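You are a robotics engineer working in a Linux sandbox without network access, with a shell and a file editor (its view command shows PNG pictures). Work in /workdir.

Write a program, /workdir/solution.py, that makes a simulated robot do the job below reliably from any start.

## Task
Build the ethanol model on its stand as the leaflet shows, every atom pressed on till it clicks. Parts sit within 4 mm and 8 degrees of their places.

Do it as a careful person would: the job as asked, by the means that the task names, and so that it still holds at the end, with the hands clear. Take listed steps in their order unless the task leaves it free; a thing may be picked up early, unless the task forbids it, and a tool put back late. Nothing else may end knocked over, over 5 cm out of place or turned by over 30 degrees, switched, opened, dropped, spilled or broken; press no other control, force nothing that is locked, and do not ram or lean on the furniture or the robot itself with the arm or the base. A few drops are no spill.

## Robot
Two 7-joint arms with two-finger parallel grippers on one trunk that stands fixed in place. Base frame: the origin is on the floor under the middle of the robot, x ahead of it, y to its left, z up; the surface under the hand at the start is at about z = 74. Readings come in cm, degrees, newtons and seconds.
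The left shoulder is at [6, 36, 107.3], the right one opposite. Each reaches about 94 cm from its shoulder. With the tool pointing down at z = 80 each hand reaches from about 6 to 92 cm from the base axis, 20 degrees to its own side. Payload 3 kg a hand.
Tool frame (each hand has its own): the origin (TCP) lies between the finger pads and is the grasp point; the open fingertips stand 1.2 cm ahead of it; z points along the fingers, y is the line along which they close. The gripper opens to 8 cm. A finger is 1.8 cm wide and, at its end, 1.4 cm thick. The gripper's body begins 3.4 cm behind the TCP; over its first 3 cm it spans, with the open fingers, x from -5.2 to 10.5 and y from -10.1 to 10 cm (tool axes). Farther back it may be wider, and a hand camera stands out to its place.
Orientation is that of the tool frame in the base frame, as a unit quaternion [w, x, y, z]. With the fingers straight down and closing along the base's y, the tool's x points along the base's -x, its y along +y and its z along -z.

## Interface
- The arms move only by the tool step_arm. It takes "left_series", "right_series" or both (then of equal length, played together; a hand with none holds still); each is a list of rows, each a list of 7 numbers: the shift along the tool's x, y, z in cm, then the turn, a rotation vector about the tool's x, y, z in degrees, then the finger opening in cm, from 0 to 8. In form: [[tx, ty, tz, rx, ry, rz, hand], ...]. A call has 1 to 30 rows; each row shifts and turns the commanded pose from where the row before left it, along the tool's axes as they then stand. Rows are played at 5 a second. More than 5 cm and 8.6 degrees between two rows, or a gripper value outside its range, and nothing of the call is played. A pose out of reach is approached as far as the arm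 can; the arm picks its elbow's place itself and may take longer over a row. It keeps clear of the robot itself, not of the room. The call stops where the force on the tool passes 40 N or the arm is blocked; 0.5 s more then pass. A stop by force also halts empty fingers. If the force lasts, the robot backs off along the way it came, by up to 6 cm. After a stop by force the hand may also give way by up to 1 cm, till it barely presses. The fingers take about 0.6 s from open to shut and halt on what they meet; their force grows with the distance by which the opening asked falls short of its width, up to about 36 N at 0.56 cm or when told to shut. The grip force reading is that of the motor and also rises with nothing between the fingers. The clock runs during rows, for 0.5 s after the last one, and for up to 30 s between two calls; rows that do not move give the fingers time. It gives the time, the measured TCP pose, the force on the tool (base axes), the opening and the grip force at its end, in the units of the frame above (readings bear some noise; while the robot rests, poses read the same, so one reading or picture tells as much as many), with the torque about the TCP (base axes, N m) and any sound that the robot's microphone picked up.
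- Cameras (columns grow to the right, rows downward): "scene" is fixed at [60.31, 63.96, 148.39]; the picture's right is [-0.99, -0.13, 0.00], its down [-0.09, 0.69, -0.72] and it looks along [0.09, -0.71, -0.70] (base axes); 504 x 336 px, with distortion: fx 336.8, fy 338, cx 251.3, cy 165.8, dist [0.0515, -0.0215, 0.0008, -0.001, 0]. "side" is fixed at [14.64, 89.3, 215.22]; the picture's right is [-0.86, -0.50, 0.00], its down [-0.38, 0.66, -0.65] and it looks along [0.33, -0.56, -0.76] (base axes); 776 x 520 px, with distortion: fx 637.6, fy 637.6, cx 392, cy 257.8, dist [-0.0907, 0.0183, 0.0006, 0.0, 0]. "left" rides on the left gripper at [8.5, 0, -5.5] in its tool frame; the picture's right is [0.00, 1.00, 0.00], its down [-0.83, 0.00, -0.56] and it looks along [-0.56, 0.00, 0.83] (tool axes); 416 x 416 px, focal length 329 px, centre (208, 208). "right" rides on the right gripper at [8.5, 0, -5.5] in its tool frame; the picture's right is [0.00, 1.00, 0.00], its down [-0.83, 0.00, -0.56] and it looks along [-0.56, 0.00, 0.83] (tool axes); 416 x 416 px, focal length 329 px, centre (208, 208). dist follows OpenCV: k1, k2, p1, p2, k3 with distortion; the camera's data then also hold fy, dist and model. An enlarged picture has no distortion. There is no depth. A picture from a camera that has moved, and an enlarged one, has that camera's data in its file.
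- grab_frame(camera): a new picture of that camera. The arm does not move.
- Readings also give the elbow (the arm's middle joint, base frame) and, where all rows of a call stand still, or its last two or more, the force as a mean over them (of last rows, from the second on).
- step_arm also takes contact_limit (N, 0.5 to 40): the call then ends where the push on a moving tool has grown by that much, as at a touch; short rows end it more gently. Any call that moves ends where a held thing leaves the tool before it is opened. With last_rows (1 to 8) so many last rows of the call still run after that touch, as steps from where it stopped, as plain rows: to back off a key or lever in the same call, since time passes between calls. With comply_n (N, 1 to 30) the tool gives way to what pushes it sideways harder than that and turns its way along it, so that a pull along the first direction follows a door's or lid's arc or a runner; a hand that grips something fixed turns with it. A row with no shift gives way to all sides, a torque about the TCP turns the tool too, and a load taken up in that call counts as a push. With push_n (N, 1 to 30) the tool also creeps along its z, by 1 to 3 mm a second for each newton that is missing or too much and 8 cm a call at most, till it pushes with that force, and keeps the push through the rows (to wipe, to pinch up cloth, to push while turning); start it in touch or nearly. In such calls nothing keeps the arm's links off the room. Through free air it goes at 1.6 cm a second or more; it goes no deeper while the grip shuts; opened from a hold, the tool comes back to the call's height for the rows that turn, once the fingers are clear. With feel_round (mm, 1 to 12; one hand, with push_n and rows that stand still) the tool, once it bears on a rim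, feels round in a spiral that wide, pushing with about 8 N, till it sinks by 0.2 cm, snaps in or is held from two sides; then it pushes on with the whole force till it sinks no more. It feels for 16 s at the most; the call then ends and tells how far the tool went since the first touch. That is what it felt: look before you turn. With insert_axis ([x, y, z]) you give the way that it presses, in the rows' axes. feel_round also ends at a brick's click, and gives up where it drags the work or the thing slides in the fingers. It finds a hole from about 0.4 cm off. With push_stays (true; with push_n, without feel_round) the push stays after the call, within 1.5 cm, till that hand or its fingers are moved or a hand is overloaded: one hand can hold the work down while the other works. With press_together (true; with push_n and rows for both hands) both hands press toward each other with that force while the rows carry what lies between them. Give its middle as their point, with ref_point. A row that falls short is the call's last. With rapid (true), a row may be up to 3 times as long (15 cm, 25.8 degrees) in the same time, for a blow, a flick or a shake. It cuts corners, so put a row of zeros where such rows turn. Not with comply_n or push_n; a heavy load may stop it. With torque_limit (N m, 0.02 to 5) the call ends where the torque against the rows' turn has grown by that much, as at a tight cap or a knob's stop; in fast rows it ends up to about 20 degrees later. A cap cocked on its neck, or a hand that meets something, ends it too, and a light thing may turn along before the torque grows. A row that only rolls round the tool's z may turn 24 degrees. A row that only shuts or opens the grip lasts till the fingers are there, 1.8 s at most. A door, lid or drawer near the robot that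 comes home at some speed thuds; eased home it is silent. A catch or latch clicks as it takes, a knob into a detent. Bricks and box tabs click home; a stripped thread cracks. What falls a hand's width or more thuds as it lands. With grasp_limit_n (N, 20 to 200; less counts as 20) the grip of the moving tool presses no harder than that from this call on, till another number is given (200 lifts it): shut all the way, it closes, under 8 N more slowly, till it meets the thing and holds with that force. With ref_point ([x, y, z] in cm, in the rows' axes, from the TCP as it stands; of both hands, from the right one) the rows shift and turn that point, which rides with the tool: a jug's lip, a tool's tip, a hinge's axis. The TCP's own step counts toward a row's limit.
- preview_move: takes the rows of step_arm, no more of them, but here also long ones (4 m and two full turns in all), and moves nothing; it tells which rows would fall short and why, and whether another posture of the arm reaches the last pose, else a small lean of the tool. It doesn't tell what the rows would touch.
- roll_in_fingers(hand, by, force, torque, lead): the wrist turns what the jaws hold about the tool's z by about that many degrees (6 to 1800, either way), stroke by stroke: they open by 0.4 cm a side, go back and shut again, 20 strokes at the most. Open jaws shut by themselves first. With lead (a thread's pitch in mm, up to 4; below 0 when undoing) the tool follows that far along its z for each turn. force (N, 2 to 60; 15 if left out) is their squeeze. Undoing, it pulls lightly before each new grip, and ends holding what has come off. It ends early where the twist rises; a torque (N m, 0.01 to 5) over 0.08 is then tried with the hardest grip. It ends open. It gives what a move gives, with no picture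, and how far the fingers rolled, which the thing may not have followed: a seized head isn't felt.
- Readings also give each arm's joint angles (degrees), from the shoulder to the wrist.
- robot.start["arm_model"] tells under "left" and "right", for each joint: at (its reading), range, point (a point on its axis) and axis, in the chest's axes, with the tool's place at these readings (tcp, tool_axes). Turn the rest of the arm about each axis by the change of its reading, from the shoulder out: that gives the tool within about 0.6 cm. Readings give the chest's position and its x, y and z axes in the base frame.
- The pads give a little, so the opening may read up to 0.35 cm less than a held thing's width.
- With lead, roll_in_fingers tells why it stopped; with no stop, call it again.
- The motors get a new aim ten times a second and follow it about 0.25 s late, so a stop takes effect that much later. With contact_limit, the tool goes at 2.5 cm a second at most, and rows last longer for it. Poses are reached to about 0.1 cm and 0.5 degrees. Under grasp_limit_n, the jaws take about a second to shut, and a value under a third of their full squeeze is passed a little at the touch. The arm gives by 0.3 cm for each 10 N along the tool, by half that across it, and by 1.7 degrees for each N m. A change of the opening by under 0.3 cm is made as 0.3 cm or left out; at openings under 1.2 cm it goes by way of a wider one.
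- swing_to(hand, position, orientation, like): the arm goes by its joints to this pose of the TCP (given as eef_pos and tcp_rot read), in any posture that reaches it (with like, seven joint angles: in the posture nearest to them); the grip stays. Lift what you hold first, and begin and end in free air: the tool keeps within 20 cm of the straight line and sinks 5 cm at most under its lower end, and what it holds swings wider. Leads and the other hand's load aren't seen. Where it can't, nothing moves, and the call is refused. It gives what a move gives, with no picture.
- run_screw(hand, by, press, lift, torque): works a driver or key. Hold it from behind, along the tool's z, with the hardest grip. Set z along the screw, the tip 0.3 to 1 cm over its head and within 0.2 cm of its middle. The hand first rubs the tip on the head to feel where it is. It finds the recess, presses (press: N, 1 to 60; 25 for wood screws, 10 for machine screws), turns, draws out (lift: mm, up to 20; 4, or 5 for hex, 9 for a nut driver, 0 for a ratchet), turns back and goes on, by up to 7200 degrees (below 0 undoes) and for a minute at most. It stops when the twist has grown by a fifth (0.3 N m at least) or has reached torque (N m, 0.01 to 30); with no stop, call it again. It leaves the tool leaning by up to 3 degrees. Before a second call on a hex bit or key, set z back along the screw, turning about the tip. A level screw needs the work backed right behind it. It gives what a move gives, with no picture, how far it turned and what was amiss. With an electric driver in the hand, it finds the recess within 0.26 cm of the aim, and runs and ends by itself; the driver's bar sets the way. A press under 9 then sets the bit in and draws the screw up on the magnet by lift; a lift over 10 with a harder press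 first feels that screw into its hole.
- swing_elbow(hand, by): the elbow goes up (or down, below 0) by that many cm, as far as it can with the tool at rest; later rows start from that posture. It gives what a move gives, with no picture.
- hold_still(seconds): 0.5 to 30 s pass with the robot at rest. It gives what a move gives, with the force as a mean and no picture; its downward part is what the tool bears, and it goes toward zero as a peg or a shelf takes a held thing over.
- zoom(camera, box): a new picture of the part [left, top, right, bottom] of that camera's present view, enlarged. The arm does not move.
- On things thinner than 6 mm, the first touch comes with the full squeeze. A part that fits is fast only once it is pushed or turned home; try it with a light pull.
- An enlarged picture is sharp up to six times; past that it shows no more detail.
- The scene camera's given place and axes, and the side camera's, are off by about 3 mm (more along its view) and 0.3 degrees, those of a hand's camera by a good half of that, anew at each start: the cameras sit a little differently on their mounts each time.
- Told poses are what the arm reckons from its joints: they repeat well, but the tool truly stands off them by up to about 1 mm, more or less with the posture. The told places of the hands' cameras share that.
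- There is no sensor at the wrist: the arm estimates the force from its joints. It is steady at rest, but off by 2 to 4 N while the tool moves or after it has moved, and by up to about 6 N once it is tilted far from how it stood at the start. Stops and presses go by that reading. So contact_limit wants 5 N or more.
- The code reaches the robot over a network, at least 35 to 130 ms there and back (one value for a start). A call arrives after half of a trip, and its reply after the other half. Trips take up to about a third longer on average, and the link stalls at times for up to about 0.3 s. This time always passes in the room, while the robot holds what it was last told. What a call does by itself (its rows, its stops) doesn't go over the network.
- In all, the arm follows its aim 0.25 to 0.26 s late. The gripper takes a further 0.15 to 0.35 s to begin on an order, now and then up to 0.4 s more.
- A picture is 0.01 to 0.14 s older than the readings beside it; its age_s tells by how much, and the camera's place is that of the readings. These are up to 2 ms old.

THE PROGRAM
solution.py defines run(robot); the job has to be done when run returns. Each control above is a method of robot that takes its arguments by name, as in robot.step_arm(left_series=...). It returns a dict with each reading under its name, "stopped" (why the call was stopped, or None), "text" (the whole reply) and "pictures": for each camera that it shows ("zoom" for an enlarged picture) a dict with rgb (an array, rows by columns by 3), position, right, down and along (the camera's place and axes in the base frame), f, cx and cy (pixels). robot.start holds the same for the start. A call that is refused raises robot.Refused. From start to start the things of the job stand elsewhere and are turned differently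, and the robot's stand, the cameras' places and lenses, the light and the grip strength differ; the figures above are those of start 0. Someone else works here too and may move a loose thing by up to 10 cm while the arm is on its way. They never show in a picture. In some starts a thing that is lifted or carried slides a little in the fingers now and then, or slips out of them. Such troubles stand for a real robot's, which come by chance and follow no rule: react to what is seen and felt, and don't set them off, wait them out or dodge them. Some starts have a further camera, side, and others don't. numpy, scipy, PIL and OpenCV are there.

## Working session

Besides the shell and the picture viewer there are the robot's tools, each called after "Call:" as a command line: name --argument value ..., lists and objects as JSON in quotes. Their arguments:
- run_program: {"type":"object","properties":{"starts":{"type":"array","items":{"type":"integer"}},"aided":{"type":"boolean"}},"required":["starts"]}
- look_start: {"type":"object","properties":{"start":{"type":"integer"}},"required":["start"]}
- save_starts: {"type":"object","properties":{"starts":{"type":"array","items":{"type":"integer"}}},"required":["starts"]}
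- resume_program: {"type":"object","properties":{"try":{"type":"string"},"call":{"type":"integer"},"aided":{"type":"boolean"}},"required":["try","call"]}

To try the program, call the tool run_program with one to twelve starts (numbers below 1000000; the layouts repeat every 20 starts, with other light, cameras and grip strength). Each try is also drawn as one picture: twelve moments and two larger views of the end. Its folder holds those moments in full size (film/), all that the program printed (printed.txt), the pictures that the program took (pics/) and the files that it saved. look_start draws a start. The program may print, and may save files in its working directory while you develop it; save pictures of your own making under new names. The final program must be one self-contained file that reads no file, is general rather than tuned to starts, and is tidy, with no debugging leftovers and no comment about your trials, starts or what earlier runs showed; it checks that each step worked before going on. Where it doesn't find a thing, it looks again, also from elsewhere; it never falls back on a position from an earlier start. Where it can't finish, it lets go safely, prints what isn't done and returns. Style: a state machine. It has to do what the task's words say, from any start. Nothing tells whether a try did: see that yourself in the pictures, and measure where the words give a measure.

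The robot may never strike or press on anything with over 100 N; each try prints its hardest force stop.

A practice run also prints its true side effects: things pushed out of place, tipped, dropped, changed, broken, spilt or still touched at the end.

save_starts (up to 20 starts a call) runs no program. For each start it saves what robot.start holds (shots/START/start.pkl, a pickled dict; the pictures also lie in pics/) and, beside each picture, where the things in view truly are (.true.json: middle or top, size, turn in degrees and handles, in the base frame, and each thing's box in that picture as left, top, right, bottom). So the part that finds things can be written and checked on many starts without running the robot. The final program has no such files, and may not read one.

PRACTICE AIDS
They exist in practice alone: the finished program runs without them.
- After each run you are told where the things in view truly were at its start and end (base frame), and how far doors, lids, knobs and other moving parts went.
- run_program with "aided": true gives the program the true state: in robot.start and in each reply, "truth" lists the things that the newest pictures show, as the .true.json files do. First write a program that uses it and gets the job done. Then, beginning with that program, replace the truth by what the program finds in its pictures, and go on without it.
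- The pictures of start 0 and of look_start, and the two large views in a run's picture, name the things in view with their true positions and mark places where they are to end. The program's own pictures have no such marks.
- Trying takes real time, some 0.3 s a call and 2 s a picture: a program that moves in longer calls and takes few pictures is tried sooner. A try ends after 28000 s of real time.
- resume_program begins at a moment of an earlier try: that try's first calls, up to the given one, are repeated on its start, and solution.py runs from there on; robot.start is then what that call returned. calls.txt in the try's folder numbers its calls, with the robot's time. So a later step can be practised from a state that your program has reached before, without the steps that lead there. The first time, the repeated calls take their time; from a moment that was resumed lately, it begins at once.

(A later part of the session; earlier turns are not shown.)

View /workdir/dev/m_scene.png

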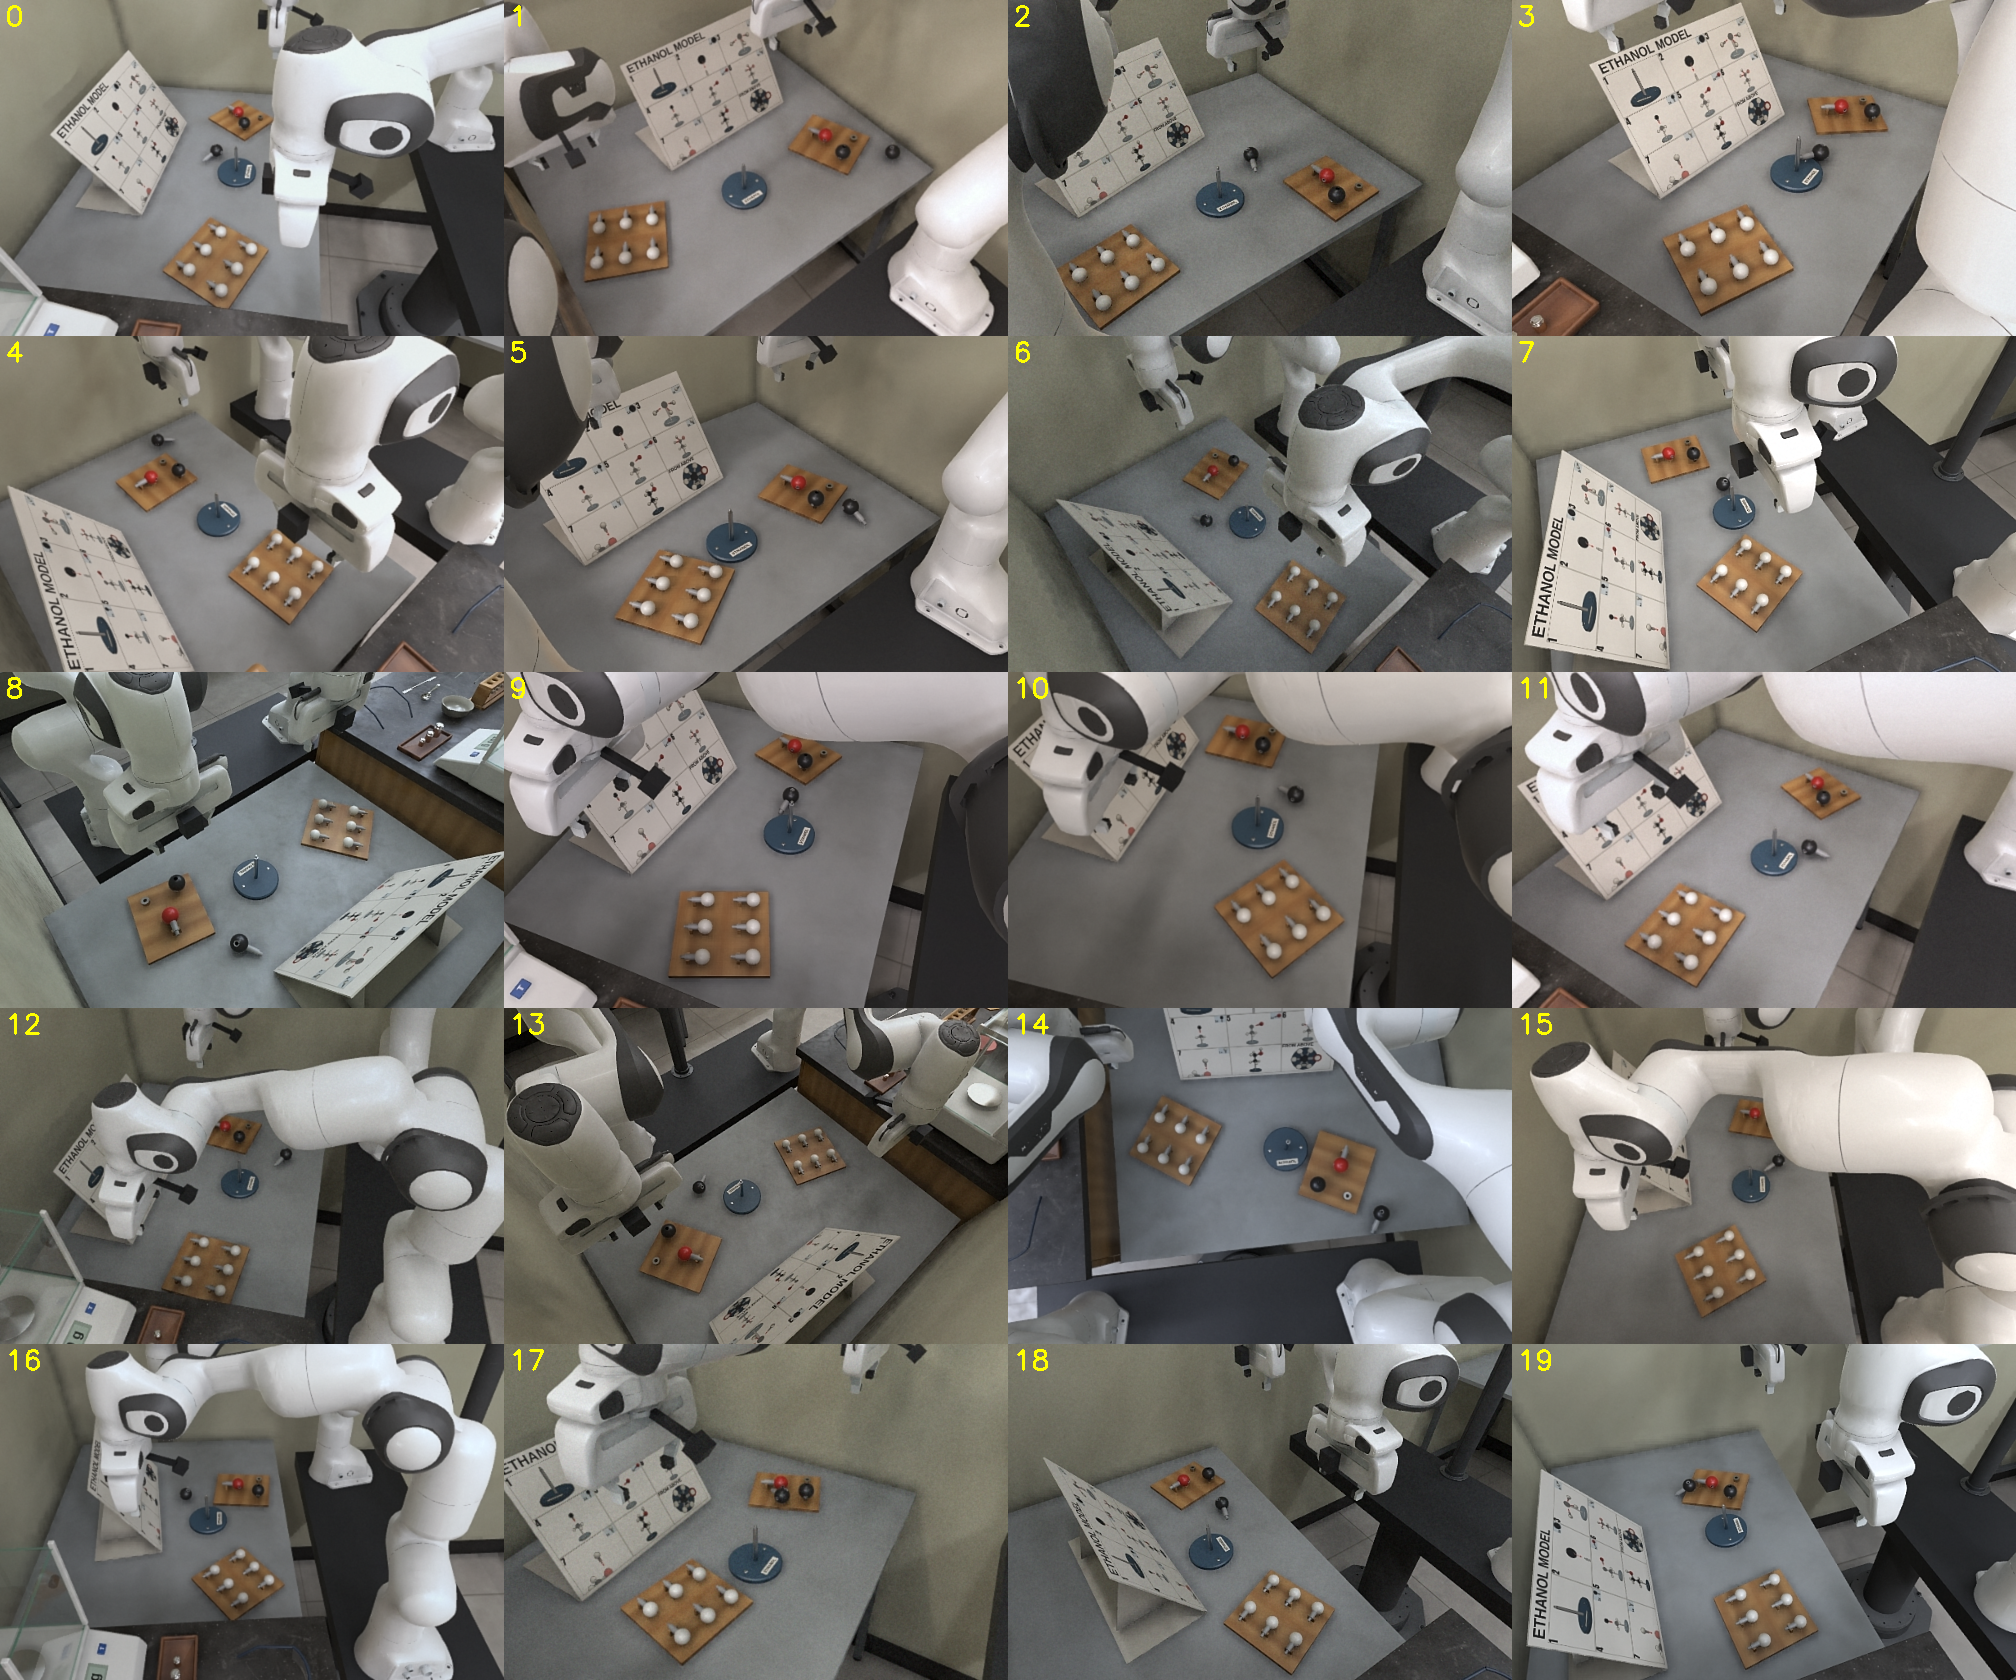

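View /workdir/dev/m_right.png

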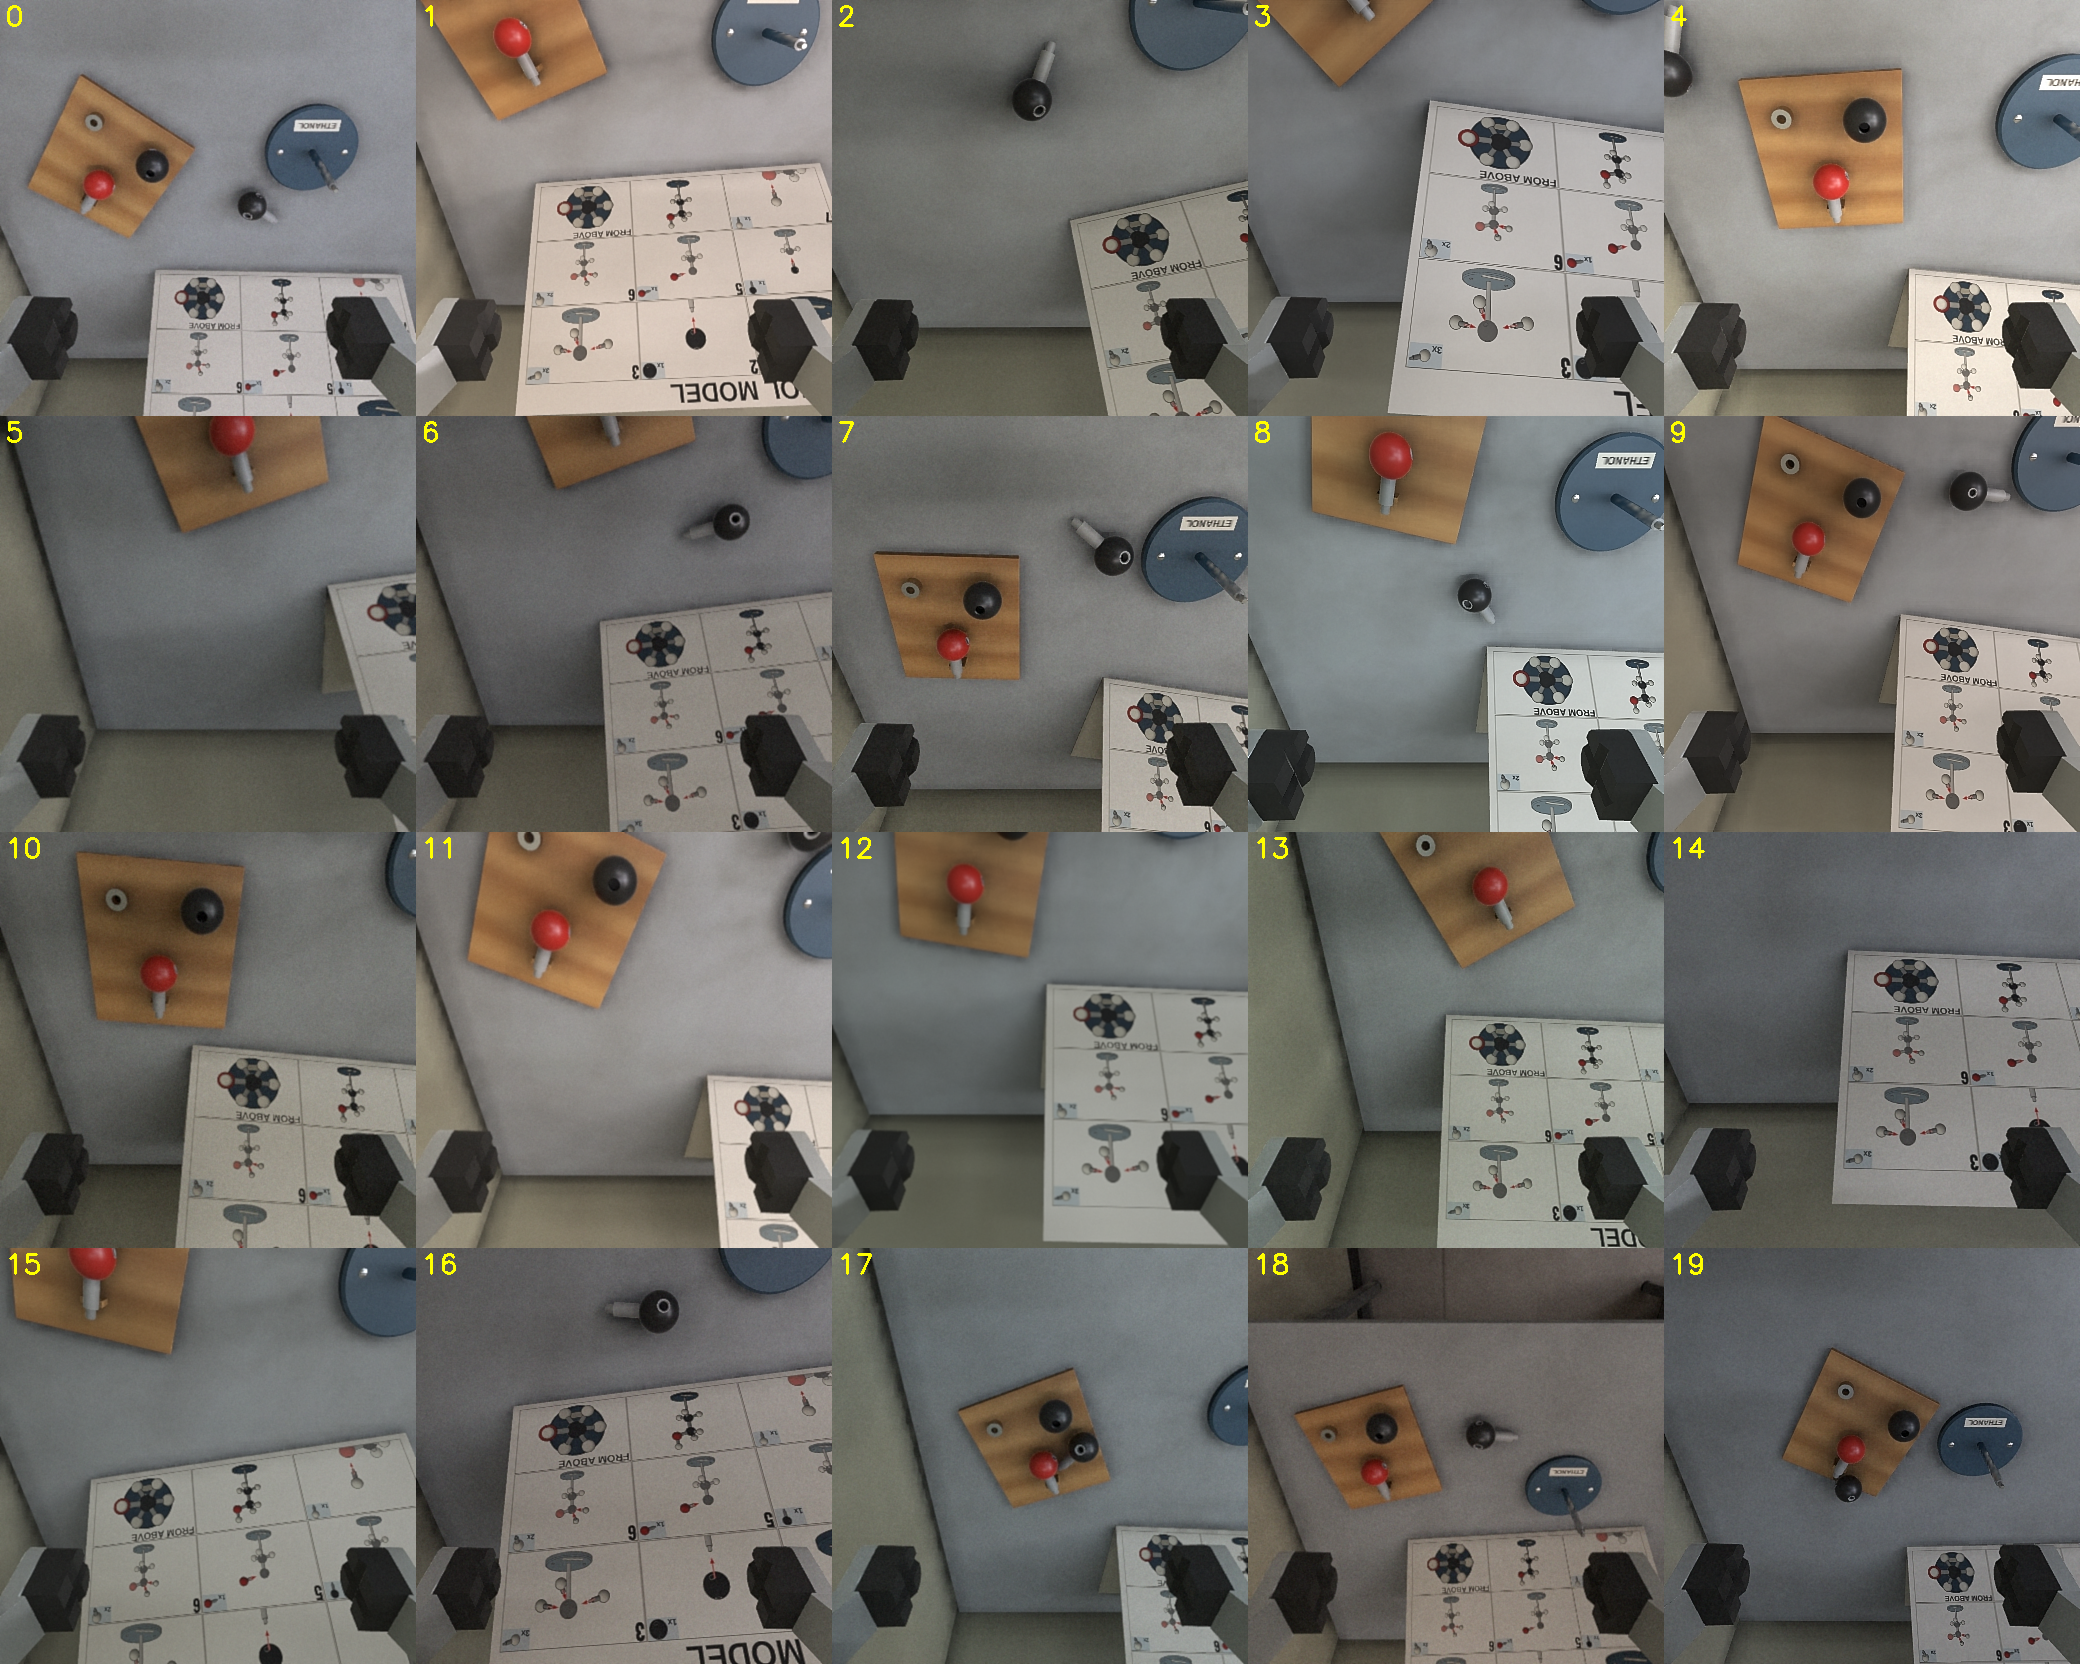

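```bash
cd /workdir && cat > dev/lib0.py <<'EOF'
import numpy as np, cv2, pickle
from scipy.spatial.transform import Rotation as Rot
def q2R(q): return Rot.from_quat([q[1],q[2],q[3],q[0]]).as_matrix()
def R2q(R):
    q=Rot.from_matrix(R).as_quat(); return [float(q[3]),float(q[0]),float(q[1]),float(q[2])]
def unit(v): v=np.asarray(v,float); return v/np.linalg.norm(v)
DOWN=np.diag([-1.,1,-1])
def Rz(d): return Rot.from_euler('z',d,degrees=True).as_matrix()
def Ry(d): return Rot.from_euler('y',d,degrees=True).as_matrix()
def Rx(d): return Rot.from_euler('x',d,degrees=True).as_matrix()
CAMP=np.array([8.5,0,-5.5]); CAMA=unit([-0.563,0,0.8264])
class Bot:
    def __init__(s,robot):
        s.r=robot; s.last=robot.start; s.w={'left':8,'right':8}; s.n=0
    def pose(s,h): return np.array(s.last[h+'_eef_pos']),q2R(s.last[h+'_tcp_rot'])
    def rows(s,h,p,R,w,step=4.,ang=8.):
        p0,R0=s.pose(h); rv=Rot.from_matrix(R0.T@R).as_rotvec()
        n=max(1,int(np.ceil(max(np.linalg.norm(p-p0)/step,np.degrees(np.linalg.norm(rv))/ang))))
        out=[];Rc=R0
        for i in range(n):
            out.append([*map(float,Rc.T@(p-p0)/n),*map(float,np.degrees(rv)/n),w]); Rc=Rc@Rot.from_rotvec(rv/n).as_matrix()
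        return out
    def move(s,h,p,R,w=None,step=4.,ang=8.,**kw):
        if w is not None: s.w[h]=w
        rows=s.rows(h,np.asarray(p,float),R,s.w[h],step,ang)
        for i in range(0,len(rows),30):
            s.last=s.r.step_arm(**{h+'_series':rows[i:i+30]},**kw)
            if s.last['stopped']: print('STOP',s.last['stopped']); break
        pp,RR=s.pose(h)
        print(h,'err',np.round(pp-p,2),round(np.degrees(Rot.from_matrix(RR.T@R).magnitude()),2),s.last[h+'_joint angles'],s.last[h+'_wrist_force'])
        return s.last
    def look(s,h,target,R,d):
        s.move(h,np.array(target)-R@(CAMP+d*CAMA),R)
    def zoom(s,cam,box,name=None):
        r=s.r.zoom(camera=cam,box=[float(b) for b in box]); pic=r['pictures']['zoom']
        if name: pickle.dump(pic,open(name+'.pkl','wb')); cv2.imwrite(name+'.png',pic['rgb'][:,:,::-1])
        return pic
EOF
cat dev/lib0.py > solution.py; cat >> solution.py <<'EOF'
def run(robot):
    b=Bot(robot)
    print(robot.start['truth'])
    r=robot.zoom(camera='scene',box=[110,0,290,180]); print(r['text'], {k:(v if k!='rgb' else v.shape) for k,v in r['pictures']['zoom'].items()})
    r=b.move('left',[55,25,110],DOWN); print(r['text'],r['pictures'].keys(), r.keys())
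    b.move('right',[52,-17,112],DOWN@Ry(-12))
    r=robot.grab_frame(camera='right'); print(r['text'])
    for i,box in enumerate([[0,100,316,416],[100,100,416,416],[100,150,250,300],[200,150,350,300],[100,260,250,410],[200,260,350,410]]):
        p=b.zoom('right',box,f'z{i}'); print(p['rgb'].shape,p['f'],p['cx'],p['cy'])
EOF
```

```text
(no output)
```

Call:
run_program --starts '[1]' --aided true

```text
start 1: the program ran to its end; ended at 4 s after 10 calls; force stops 0; side effects: none; picture: runs/002_start1/film.png
truly, at the start (base frame, cm): plain carbon atom middle [41.3, -45.4, 78.0], turned -68.0 degrees; pegged carbon atom middle [35.0, -59.2, 75.6], turned 51.0 degrees; oxygen atom middle [50.9, -46.0, 77.0], turned -68.0 degrees; hydrogen atom middle [52.3, 20.6, 76.4], turned -116.0 degrees; hydrogen atom middle [49.6, 15.0, 76.4], turned -116.0 degrees; hydrogen atom middle [46.9, 9.5, 76.4], turned -116.0 degrees; hydrogen atom middle [60.6, 16.6, 76.4], turned -116.0 degrees; hydrogen atom middle [57.9, 11.0, 76.4], turned -116.0 degrees; hydrogen atom middle [55.2, 5.4, 76.4], turned -116.0 degrees; lab balance tare button middle [66.6, 39.0, 96.1], slid to -0.0 (shut 0.0, open 0.2); 20 g calibration weight middle [53.0, 40.0, 91.6], turned -90.0 degrees; lab balance side door middle [78.5, 34.9, 109.2], slid to 0.0 (shut 0.0, open 10.8); weight tray middle [53.0, 42.0, 90.7], turned -90.0 degrees; hydrogen atom board middle [53.8, 13.0, 75.2], turned -116.0 degrees; 50 g calibration weight middle [53.0, 43.2, 92.0], turned -90.0 degrees; 100 g calibration weight middle [53.0, 47.2, 92.3], turned -90.0 degrees
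truly, at the end (base frame, cm): plain carbon atom middle [41.3, -45.4, 78.0], turned -68.0 degrees; pegged carbon atom middle [35.0, -59.2, 75.6], turned 51.0 degrees; oxygen atom middle [50.9, -46.0, 77.0], turned -68.0 degrees; hydrogen atom middle [52.3, 20.6, 76.4], turned -116.0 degrees; hydrogen atom middle [49.6, 15.0, 76.4], turned -116.0 degrees; hydrogen atom middle [46.9, 9.5, 76.4], turned -116.0 degrees; hydrogen atom middle [60.6, 16.6, 76.4], turned -116.0 degrees; hydrogen atom middle [57.9, 11.0, 76.4], turned -116.0 degrees; hydrogen atom middle [55.2, 5.4, 76.4], turned -116.0 degrees; lab balance tare button middle [66.6, 39.0, 96.1], slid to -0.0 (shut 0.0, open 0.2); 20 g calibration weight middle [53.0, 40.0, 91.6], turned -90.0 degrees; lab balance side door middle [78.5, 34.9, 109.2], slid to 0.0 (shut 0.0, open 10.8); 50 g calibration weight middle [53.0, 43.2, 92.0], turned -90.0 degrees; weight tray middle [53.0, 42.0, 90.7], turned -90.0 degrees; 100 g calibration weight middle [53.0, 47.2, 92.3], turned -90.0 degrees; balance pan middle [78.7, 45.0, 99.3], turned -90.0 degrees
truly, parts that move: lab balance tare button slides from 0 (shut) to 2 (open) mm: -0 at the start, -0 to -0 on the way, -0 at the end; lab balance side door slides from 0 (shut) to 108 (open) mm: 0 at the start, 0 to 0 on the way, 0 at the end
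ow': 0.0, 'shut_open': [0.0, 10.8]}, {'name': 'weight tray', 'centre': [53.0, 42.0, 90.7], 'size': [16.0, 7.5, 1.4], 'yaw': -90.0, 'tilt': 0, 'foot_top_z': [90.0, 91.4]}, {'name': 'hydrogen atom board', 'centre': [53.8, 13.0, 75.2], 'size': [18.4, 18.4, 2.4], 'yaw': -116.0, 'tilt': 0, 'foot_top_z': [74.0, 76.4]}, {'name': '50 g calibration weight', 'centre': [53.0, 43.2, 92.0], 'size': [1.8, 1.8, 2.9], 'yaw': -90.0, 'tilt': 0, 'foot_top_z': [90.5, 93.4]}, {'name': '100 g calibration weight', 'centre': [53.0, 47.2, 92.3], 'size': [2.3, 2.3, 3.7], 'yaw': -90.0, 'tilt': 0, 'foot_top_z': [90.5, 94.2]}]
1.86 times; it has an f, cx and cy of its own {'position': array([ -5.66,  18.89, 163.38]), 'right': array([-0.5976, -0.8018,  0.    ]), 'down': array([-0.6154,  0.4587, -0.641 ]), 'along': array([ 0.514 , -0.3831, -0.7675]), 'f': 778.1, 'cx': 346.5, 'cy': 305.2, 'age_s': 0.036, 'rgb': (332, 504, 3)}
left err [-0.03  0.05  0.03] 0.2 [13.4, -9.2, -0.8, 124.7, 0.0, 64.3, 12.6] [-1.8, 0.4, -0.7]
clock: 1.3
left_eef_pos: [54.97, 25.05, 110.03]
left_tcp_rot: [0.001, 0.001, 1.0, -0.001]
left_wrist_force: [-1.8, 0.4, -0.7]
left_torque: [0.01, -0.48, -0.09]
left_width: 8.0
left_finger_force: 0.0
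left_joint angles: [13.4, -9.2, -0.8, 124.7, 0.0, 64.3, 12.6]
left_elbow: [9.11, 35.39, 139.79]
right_eef_pos: [52.92, -34.12, 112.21]
right_tcp_rot: [0.0, -0.001, 1.0, 0.0]
right_wrist_force: [-0.1, 0.9, -1.0]
right_torque: [-0.11, 0.0, -0.03]
right_width: 8.0
right_finger_force: 0.1
right_joint angles: [2.5, -15.5, -0.2, 127.9, 0.0, 67.6, 2.3]
right_elbow: [5.5, -35.99, 140.0]
left joints allow a turn about the tool's z of: [220.0, -100.0]
chest position: [0.01, -0.01, 107.3]
chest axes: [[1.0, 0.0001, -0.0001], [-0.0001, 1.0, 0.0001], [0.0001, -0.0001, 1.0]] dict_keys([]) dict_keys(['stopped', 'text', 'clock', 'left_eef_pos', 'left_tcp_rot', 'left_wrist_force', 'left_torque', 'left_width', 'left_finger_force', 'left_joint angles', 'left_elbow', 'right_eef_pos', 'right_tcp_rot', 'right_wrist_force', 'right_torque', 'right_width', 'right_finger_force', 'right_joint angles', 'right_elbow', "left joints allow a turn about the tool's z of", 'chest position', 'chest axes', 'truth', 'pictures'])
right err [ 0.02  0.03 -0.02] 0.4 [9.2, -16.7, 13.8, 132.0, -1.2, 53.4, 23.5] [0.0, 0.4, 0.6]
taken
(416, 416, 3) 432.9 273.8 142.2
(416, 416, 3) 432.9 142.2 142.2
(416, 416, 3) 912.0 299.5 160.9
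(416, 416, 3) 912.0 22.2 160.9
(416, 416, 3) 912.0 299.5 -144.2
(416, 416, 3) 912.0 22.2 -144.2
```

```bash
cd /workdir && ls -R runs/002_start1 | head -60; cat runs/002_start1/calls.txt | cut -c1-200
```

```text
runs/002_start1:
calls.txt
film
film.png
pics
printed.txt
solution.py
z0.pkl
z0.png
z1.pkl
z1.png
z2.pkl
z2.png
z3.pkl
z3.png
z4.pkl
z4.png
z5.pkl
z5.png

runs/002_start1/film:
00_0s.png
01_0s.png
02_0s.png
03_0s.png
04_0s.png
05_0s.png
06_4s.png
07_4s.png
08_4s.png
09_4s.png
10_4s.png
11_4s.png

runs/002_start1/pics:
000_left.json
000_left.png
000_right.json
000_right.png
000_scene.json
000_scene.png
000_side.json
000_side.png
001_zoom.json
001_zoom.png
004_right.json
004_right.png
005_zoom.json
005_zoom.png
006_zoom.json
006_zoom.png
007_zoom.json
007_zoom.png
008_zoom.json
008_zoom.png
009_zoom.json
009_zoom.png
010_zoom.json
010_zoom.png
1 0.1 s zoom
2 1.3 s step_arm
3 3.0 s step_arm
4 3.1 s grab_frame
5 3.3 s zoom
6 3.4 s zoom
7 3.6 s zoom
8 3.7 s zoom
9 3.9 s zoom
10 4.0 s zoom
```

```bash
cd /workdir && cat > dev/tile.py <<'EOF'
import sys,cv2,numpy as np
# tile.py out ncols scale [rot] files...
out=sys.argv[1]; n=int(sys.argv[2]); sc=float(sys.argv[3]); fs=sys.argv[4:]
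rot=False
if fs[0]=='rot': rot=True; fs=fs[1:]
ims=[cv2.imread(f) for f in fs]
H,W=ims[0].shape[:2]
o=[]
for f,i in zip(fs,ims):
    i=cv2.resize(i,(int(W*sc),int(H*sc)),interpolation=cv2.INTER_AREA if sc<1 else cv2.INTER_CUBIC)
    if rot: i=i[::-1,::-1].copy()
    cv2.putText(i,f.split('/')[-1][:-4],(3,12),0,0.45,(0,255,255),1)
    o.append(i)
while len(o)%n: o.append(o[0]*0)
cv2.imwrite(out,np.vstack([np.hstack(o[i:i+n]) for i in range(0,len(o),n)]))
EOF
python dev/tile.py dev/t.png 3 1.2 rot runs/002_start1/z?.png
```

```text
(no output)
```

View /workdir/dev/t.png

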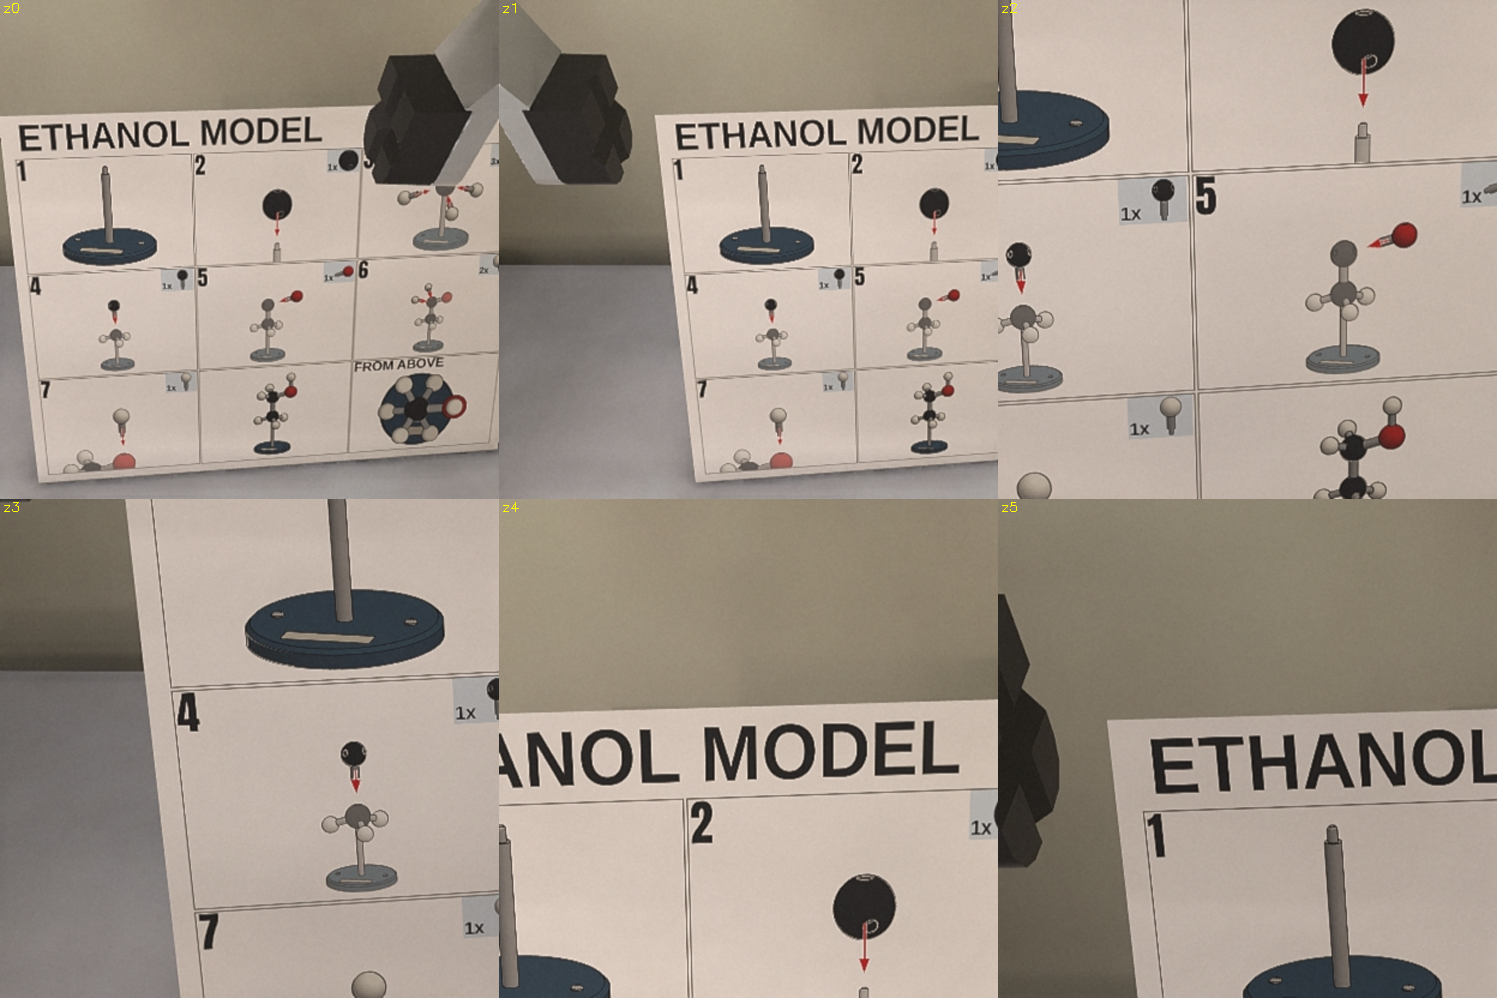

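```bash
cd /workdir && cat dev/lib0.py > solution.py; cat >> solution.py <<'EOF'
def proj(pic,P):
    d=np.array(P)-pic['position']; z=d@pic['along']
    return np.array([pic['cx']+pic['f']*(d@pic['right'])/z, pic['cy']+pic['f']*(d@pic['down'])/z]),z
def zat(b,h,P,size,name):
    p,R=b.pose(h)
    pic=dict(position=p+R@CAMP,along=R@CAMA,right=R[:,1],down=R@np.cross(CAMA,[0,1,0]),f=328.8,cx=208,cy=208)
    uv,z=proj(pic,P); s=max(35,size/2/z*328.8)
    uv=np.clip(uv,s,416-s)
    return b.zoom(h,[uv[0]-s,uv[1]-s,uv[0]+s,uv[1]+s],name)
def run(robot):
    b=Bot(robot)
    b.move('left',[55,25,110],DOWN)
    b.move('right',[52,-17,112],DOWN@Ry(-12),w=4.5)
    for i,(u,v) in enumerate([(141,280),(40,285),(243,204),(147,210),(44,215),(240,144),(144,156),(50,158)]):
        b.zoom('right',[u-38,v-38,u+38,v+38],f'z{i}')
    C1=[41.3,-45.4,78];C2=[35,-59.2,76.1];O=[50.9,-46,77]
    R=DOWN@Ry(30)
    b.move('right',[45,-40,105],DOWN,w=8)
    for nm,P in (('c1',C1),('o',O),('c2',C2)):
        for j,(yaw,t) in enumerate(((0,30),(0,0),(60,0),(-60,0))):
            b.look('right',P,Rz(yaw)@DOWN@Ry(t),22)
            zat(b,'right',P,7 if nm=='c1' else 12,f'{nm}_{j}')
    b.move('right',[45,-35,105],DOWN,w=8)
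    H=[49.6,15,76.4]
    for j,(yaw,t) in enumerate(((0,30),(0,0),(60,0),(-60,0))):
            b.look('left',H,Rz(yaw)@DOWN@Ry(t),22)
            zat(b,'left',H,9,f'h_{j}')
EOF
```

```text
(no output)
```

Call:
run_program --starts '[1]'

```text
start 1: the program ran to its end; ended at 45 s after 44 calls; force stops 4, the hardest at 45 N; side effects: none; picture: runs/003_start1/film.png
truly, at the start (base frame, cm): plain carbon atom middle [41.3, -45.4, 78.0], turned -68.0 degrees; pegged carbon atom middle [35.0, -59.2, 75.6], turned 51.0 degrees; oxygen atom middle [50.9, -46.0, 77.0], turned -68.0 degrees; hydrogen atom middle [52.3, 20.6, 76.4], turned -116.0 degrees; hydrogen atom middle [49.6, 15.0, 76.4], turned -116.0 degrees; hydrogen atom middle [46.9, 9.5, 76.4], turned -116.0 degrees; hydrogen atom middle [60.6, 16.6, 76.4], turned -116.0 degrees; hydrogen atom middle [57.9, 11.0, 76.4], turned -116.0 degrees; hydrogen atom middle [55.2, 5.4, 76.4], turned -116.0 degrees; lab balance tare button middle [66.6, 39.0, 96.1], slid to -0.0 (shut 0.0, open 0.2); 20 g calibration weight middle [53.0, 40.0, 91.6], turned -90.0 degrees; lab balance side door middle [78.5, 34.9, 109.2], slid to 0.0 (shut 0.0, open 10.8); weight tray middle [53.0, 42.0, 90.7], turned -90.0 degrees; hydrogen atom board middle [53.8, 13.0, 75.2], turned -116.0 degrees; 50 g calibration weight middle [53.0, 43.2, 92.0], turned -90.0 degrees; 100 g calibration weight middle [53.0, 47.2, 92.3], turned -90.0 degrees
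truly, at the end (base frame, cm): plain carbon atom middle [41.3, -45.4, 78.0], turned -68.0 degrees; pegged carbon atom middle [35.0, -59.2, 75.6], turned 51.0 degrees; oxygen atom middle [50.9, -46.0, 77.0], turned -68.0 degrees; hydrogen atom middle [52.3, 20.6, 76.4], turned -116.0 degrees; hydrogen atom middle [49.6, 15.0, 76.4], turned -116.0 degrees; hydrogen atom middle [46.9, 9.5, 76.4], turned -116.0 degrees; hydrogen atom middle [60.6, 16.6, 76.4], turned -116.0 degrees; hydrogen atom middle [57.9, 11.0, 76.4], turned -116.0 degrees; hydrogen atom middle [55.2, 5.4, 76.4], turned -116.0 degrees; hydrogen atom board middle [53.8, 13.0, 75.2], turned -116.0 degrees; 20 g calibration weight middle [53.0, 40.0, 91.6], turned -90.0 degrees; weight tray middle [53.0, 42.0, 90.7], turned -90.0 degrees; 50 g calibration weight middle [53.0, 43.2, 92.0], turned -90.0 degrees; lab balance tare button middle [66.6, 39.0, 96.1], slid to -0.0 (shut 0.0, open 0.2); 100 g calibration weight middle [53.0, 47.2, 92.3], turned -90.0 degrees; safety spectacles middle [35.2, 45.9, 92.4], turned -100.0 degrees
truly, parts that move: lab balance tare button slides from 0 (shut) to 2 (open) mm: -0 at the start, -0 to -0 on the way, -0 at the end; lab balance side door slides from 0 (shut) to 108 (open) mm: 0 at the start, 0 to 0 on the way, 0 at the end
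3, -0.7]
right err [-0.03 -0.01  0.06] 0.26 [9.2, -16.9, 13.6, 132.2, -1.0, 53.2, 23.4] [0.4, 0.2, -0.9]
right err [ 0.02 -0.07 -0.13] 0.65 [0.0, -26.0, -6.0, 148.5, -2.5, 57.5, -4.5] [0.6, 1.4, -0.4]
right err [ 0.05 -0.08  0.16] 0.6 [-2.6, 5.9, -8.8, 135.1, -5.2, 68.8, -7.9] [-3.5, 2.1, 1.6]
right err [ 0.01 -0.05 -0.07] 0.41 [-6.5, -20.4, -12.3, 168.6, -8.6, 31.3, -10.8] [1.2, -0.5, -1.1]
right err [ 0.01 -0.   -0.06] 0.69 [3.1, -15.9, -26.9, 163.1, -13.5, 32.0, -72.0] [-0.7, 1.0, 0.3]
right err [ 0.04  0.07 -0.  ] 0.47 [-11.3, -18.0, 1.3, 166.7, 1.1, 31.2, 49.5] [-0.1, 0.5, -0.4]
right err [ 0.03  0.02 -0.05] 0.35 [-8.6, 20.7, -1.4, 115.2, -4.7, 74.0, -7.7] [-2.2, 1.3, -0.2]
right err [-0.04  0.01 -0.03] 0.26 [-11.1, -2.8, -2.6, 152.3, -0.1, 30.2, -13.6] [0.0, 1.0, -1.5]
right err [-0.06  0.02 -0.02] 0.26 [-12.0, 1.4, -5.2, 146.9, 0.3, 32.0, -77.5] [-0.9, 1.9, -1.3]
right err [ 0.07  0.03 -0.  ] 0.28 [-7.3, -0.8, -1.5, 149.6, -0.1, 31.3, 51.6] [-1.7, -0.1, -0.4]
STOP stopped in row 8 (right hand): the force on the tool passed its limit at 40 N (the readings are from after the stop); the commanded pose is now the measured one
right err [3.05 4.59 0.13] 18.21 [-15.5, 3.3, -10.2, 141.9, -6.8, 55.8, -4.2] [-1.9, 1.2, 0.3]
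STOP stopped in row 2 (right hand): the force on the tool passed its limit at 40 N (the readings are from after the stop); the commanded pose is now the measured one
right err [8.99 4.5  0.33] 23.93 [-15.9, 1.1, -10.4, 145.1, -8.3, 52.7, -6.5] [-2.4, 0.7, -1.1]
STOP stopped in row 4 (right hand): the force on the tool passed its limit at 45 N (the readings are from after the stop); the commanded pose is now the measured one
right err [5.47 7.47 0.13] 63.76 [-16.6, -2.8, -10.9, 150.8, -13.9, 46.2, -14.6] [-1.4, 6.0, 0.0]
STOP stopped in row 3 (right hand): the force on the tool passed its limit at 40 N (the readings are from after the stop); the commanded pose is now the measured one
right err [5.2  0.81 0.15] 57.21 [-16.8, -3.4, -11.0, 151.5, -13.6, 45.7, -12.1] [-2.1, 2.2, 0.0]
right err [ 0.1  -0.16  0.19] 0.58 [-1.9, -26.4, 3.0, 148.3, 1.6, 58.0, 0.5] [-0.9, -1.4, -0.7]
left err [ 0.02 -0.02  0.01] 0.19 [16.8, 23.4, 4.1, 112.1, 9.1, 73.0, 16.1] [-3.0, 0.2, 2.2]
left err [-0.    0.03  0.04] 0.26 [22.6, 2.1, 5.2, 147.1, -0.6, 30.9, 28.5] [-1.7, 0.8, 0.3]
left err [-0.02 -0.03 -0.02] 0.26 [26.8, 6.7, 3.5, 140.7, -1.1, 32.7, 91.2] [-3.5, -0.4, 2.3]
left err [ 0.05  0.08 -0.  ] 0.6 [15.3, 2.6, 7.4, 146.6, 0.3, 30.8, -37.5] [-2.0, 0.9, 1.0]
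```

```bash
cd /workdir && python dev/tile.py dev/t.png 4 0.9 rot runs/003_start1/z?.png; python dev/tile.py dev/t2.png 4 0.9 runs/003_start1/{c1,o,h}_?.png
```

```text
(no output)
```

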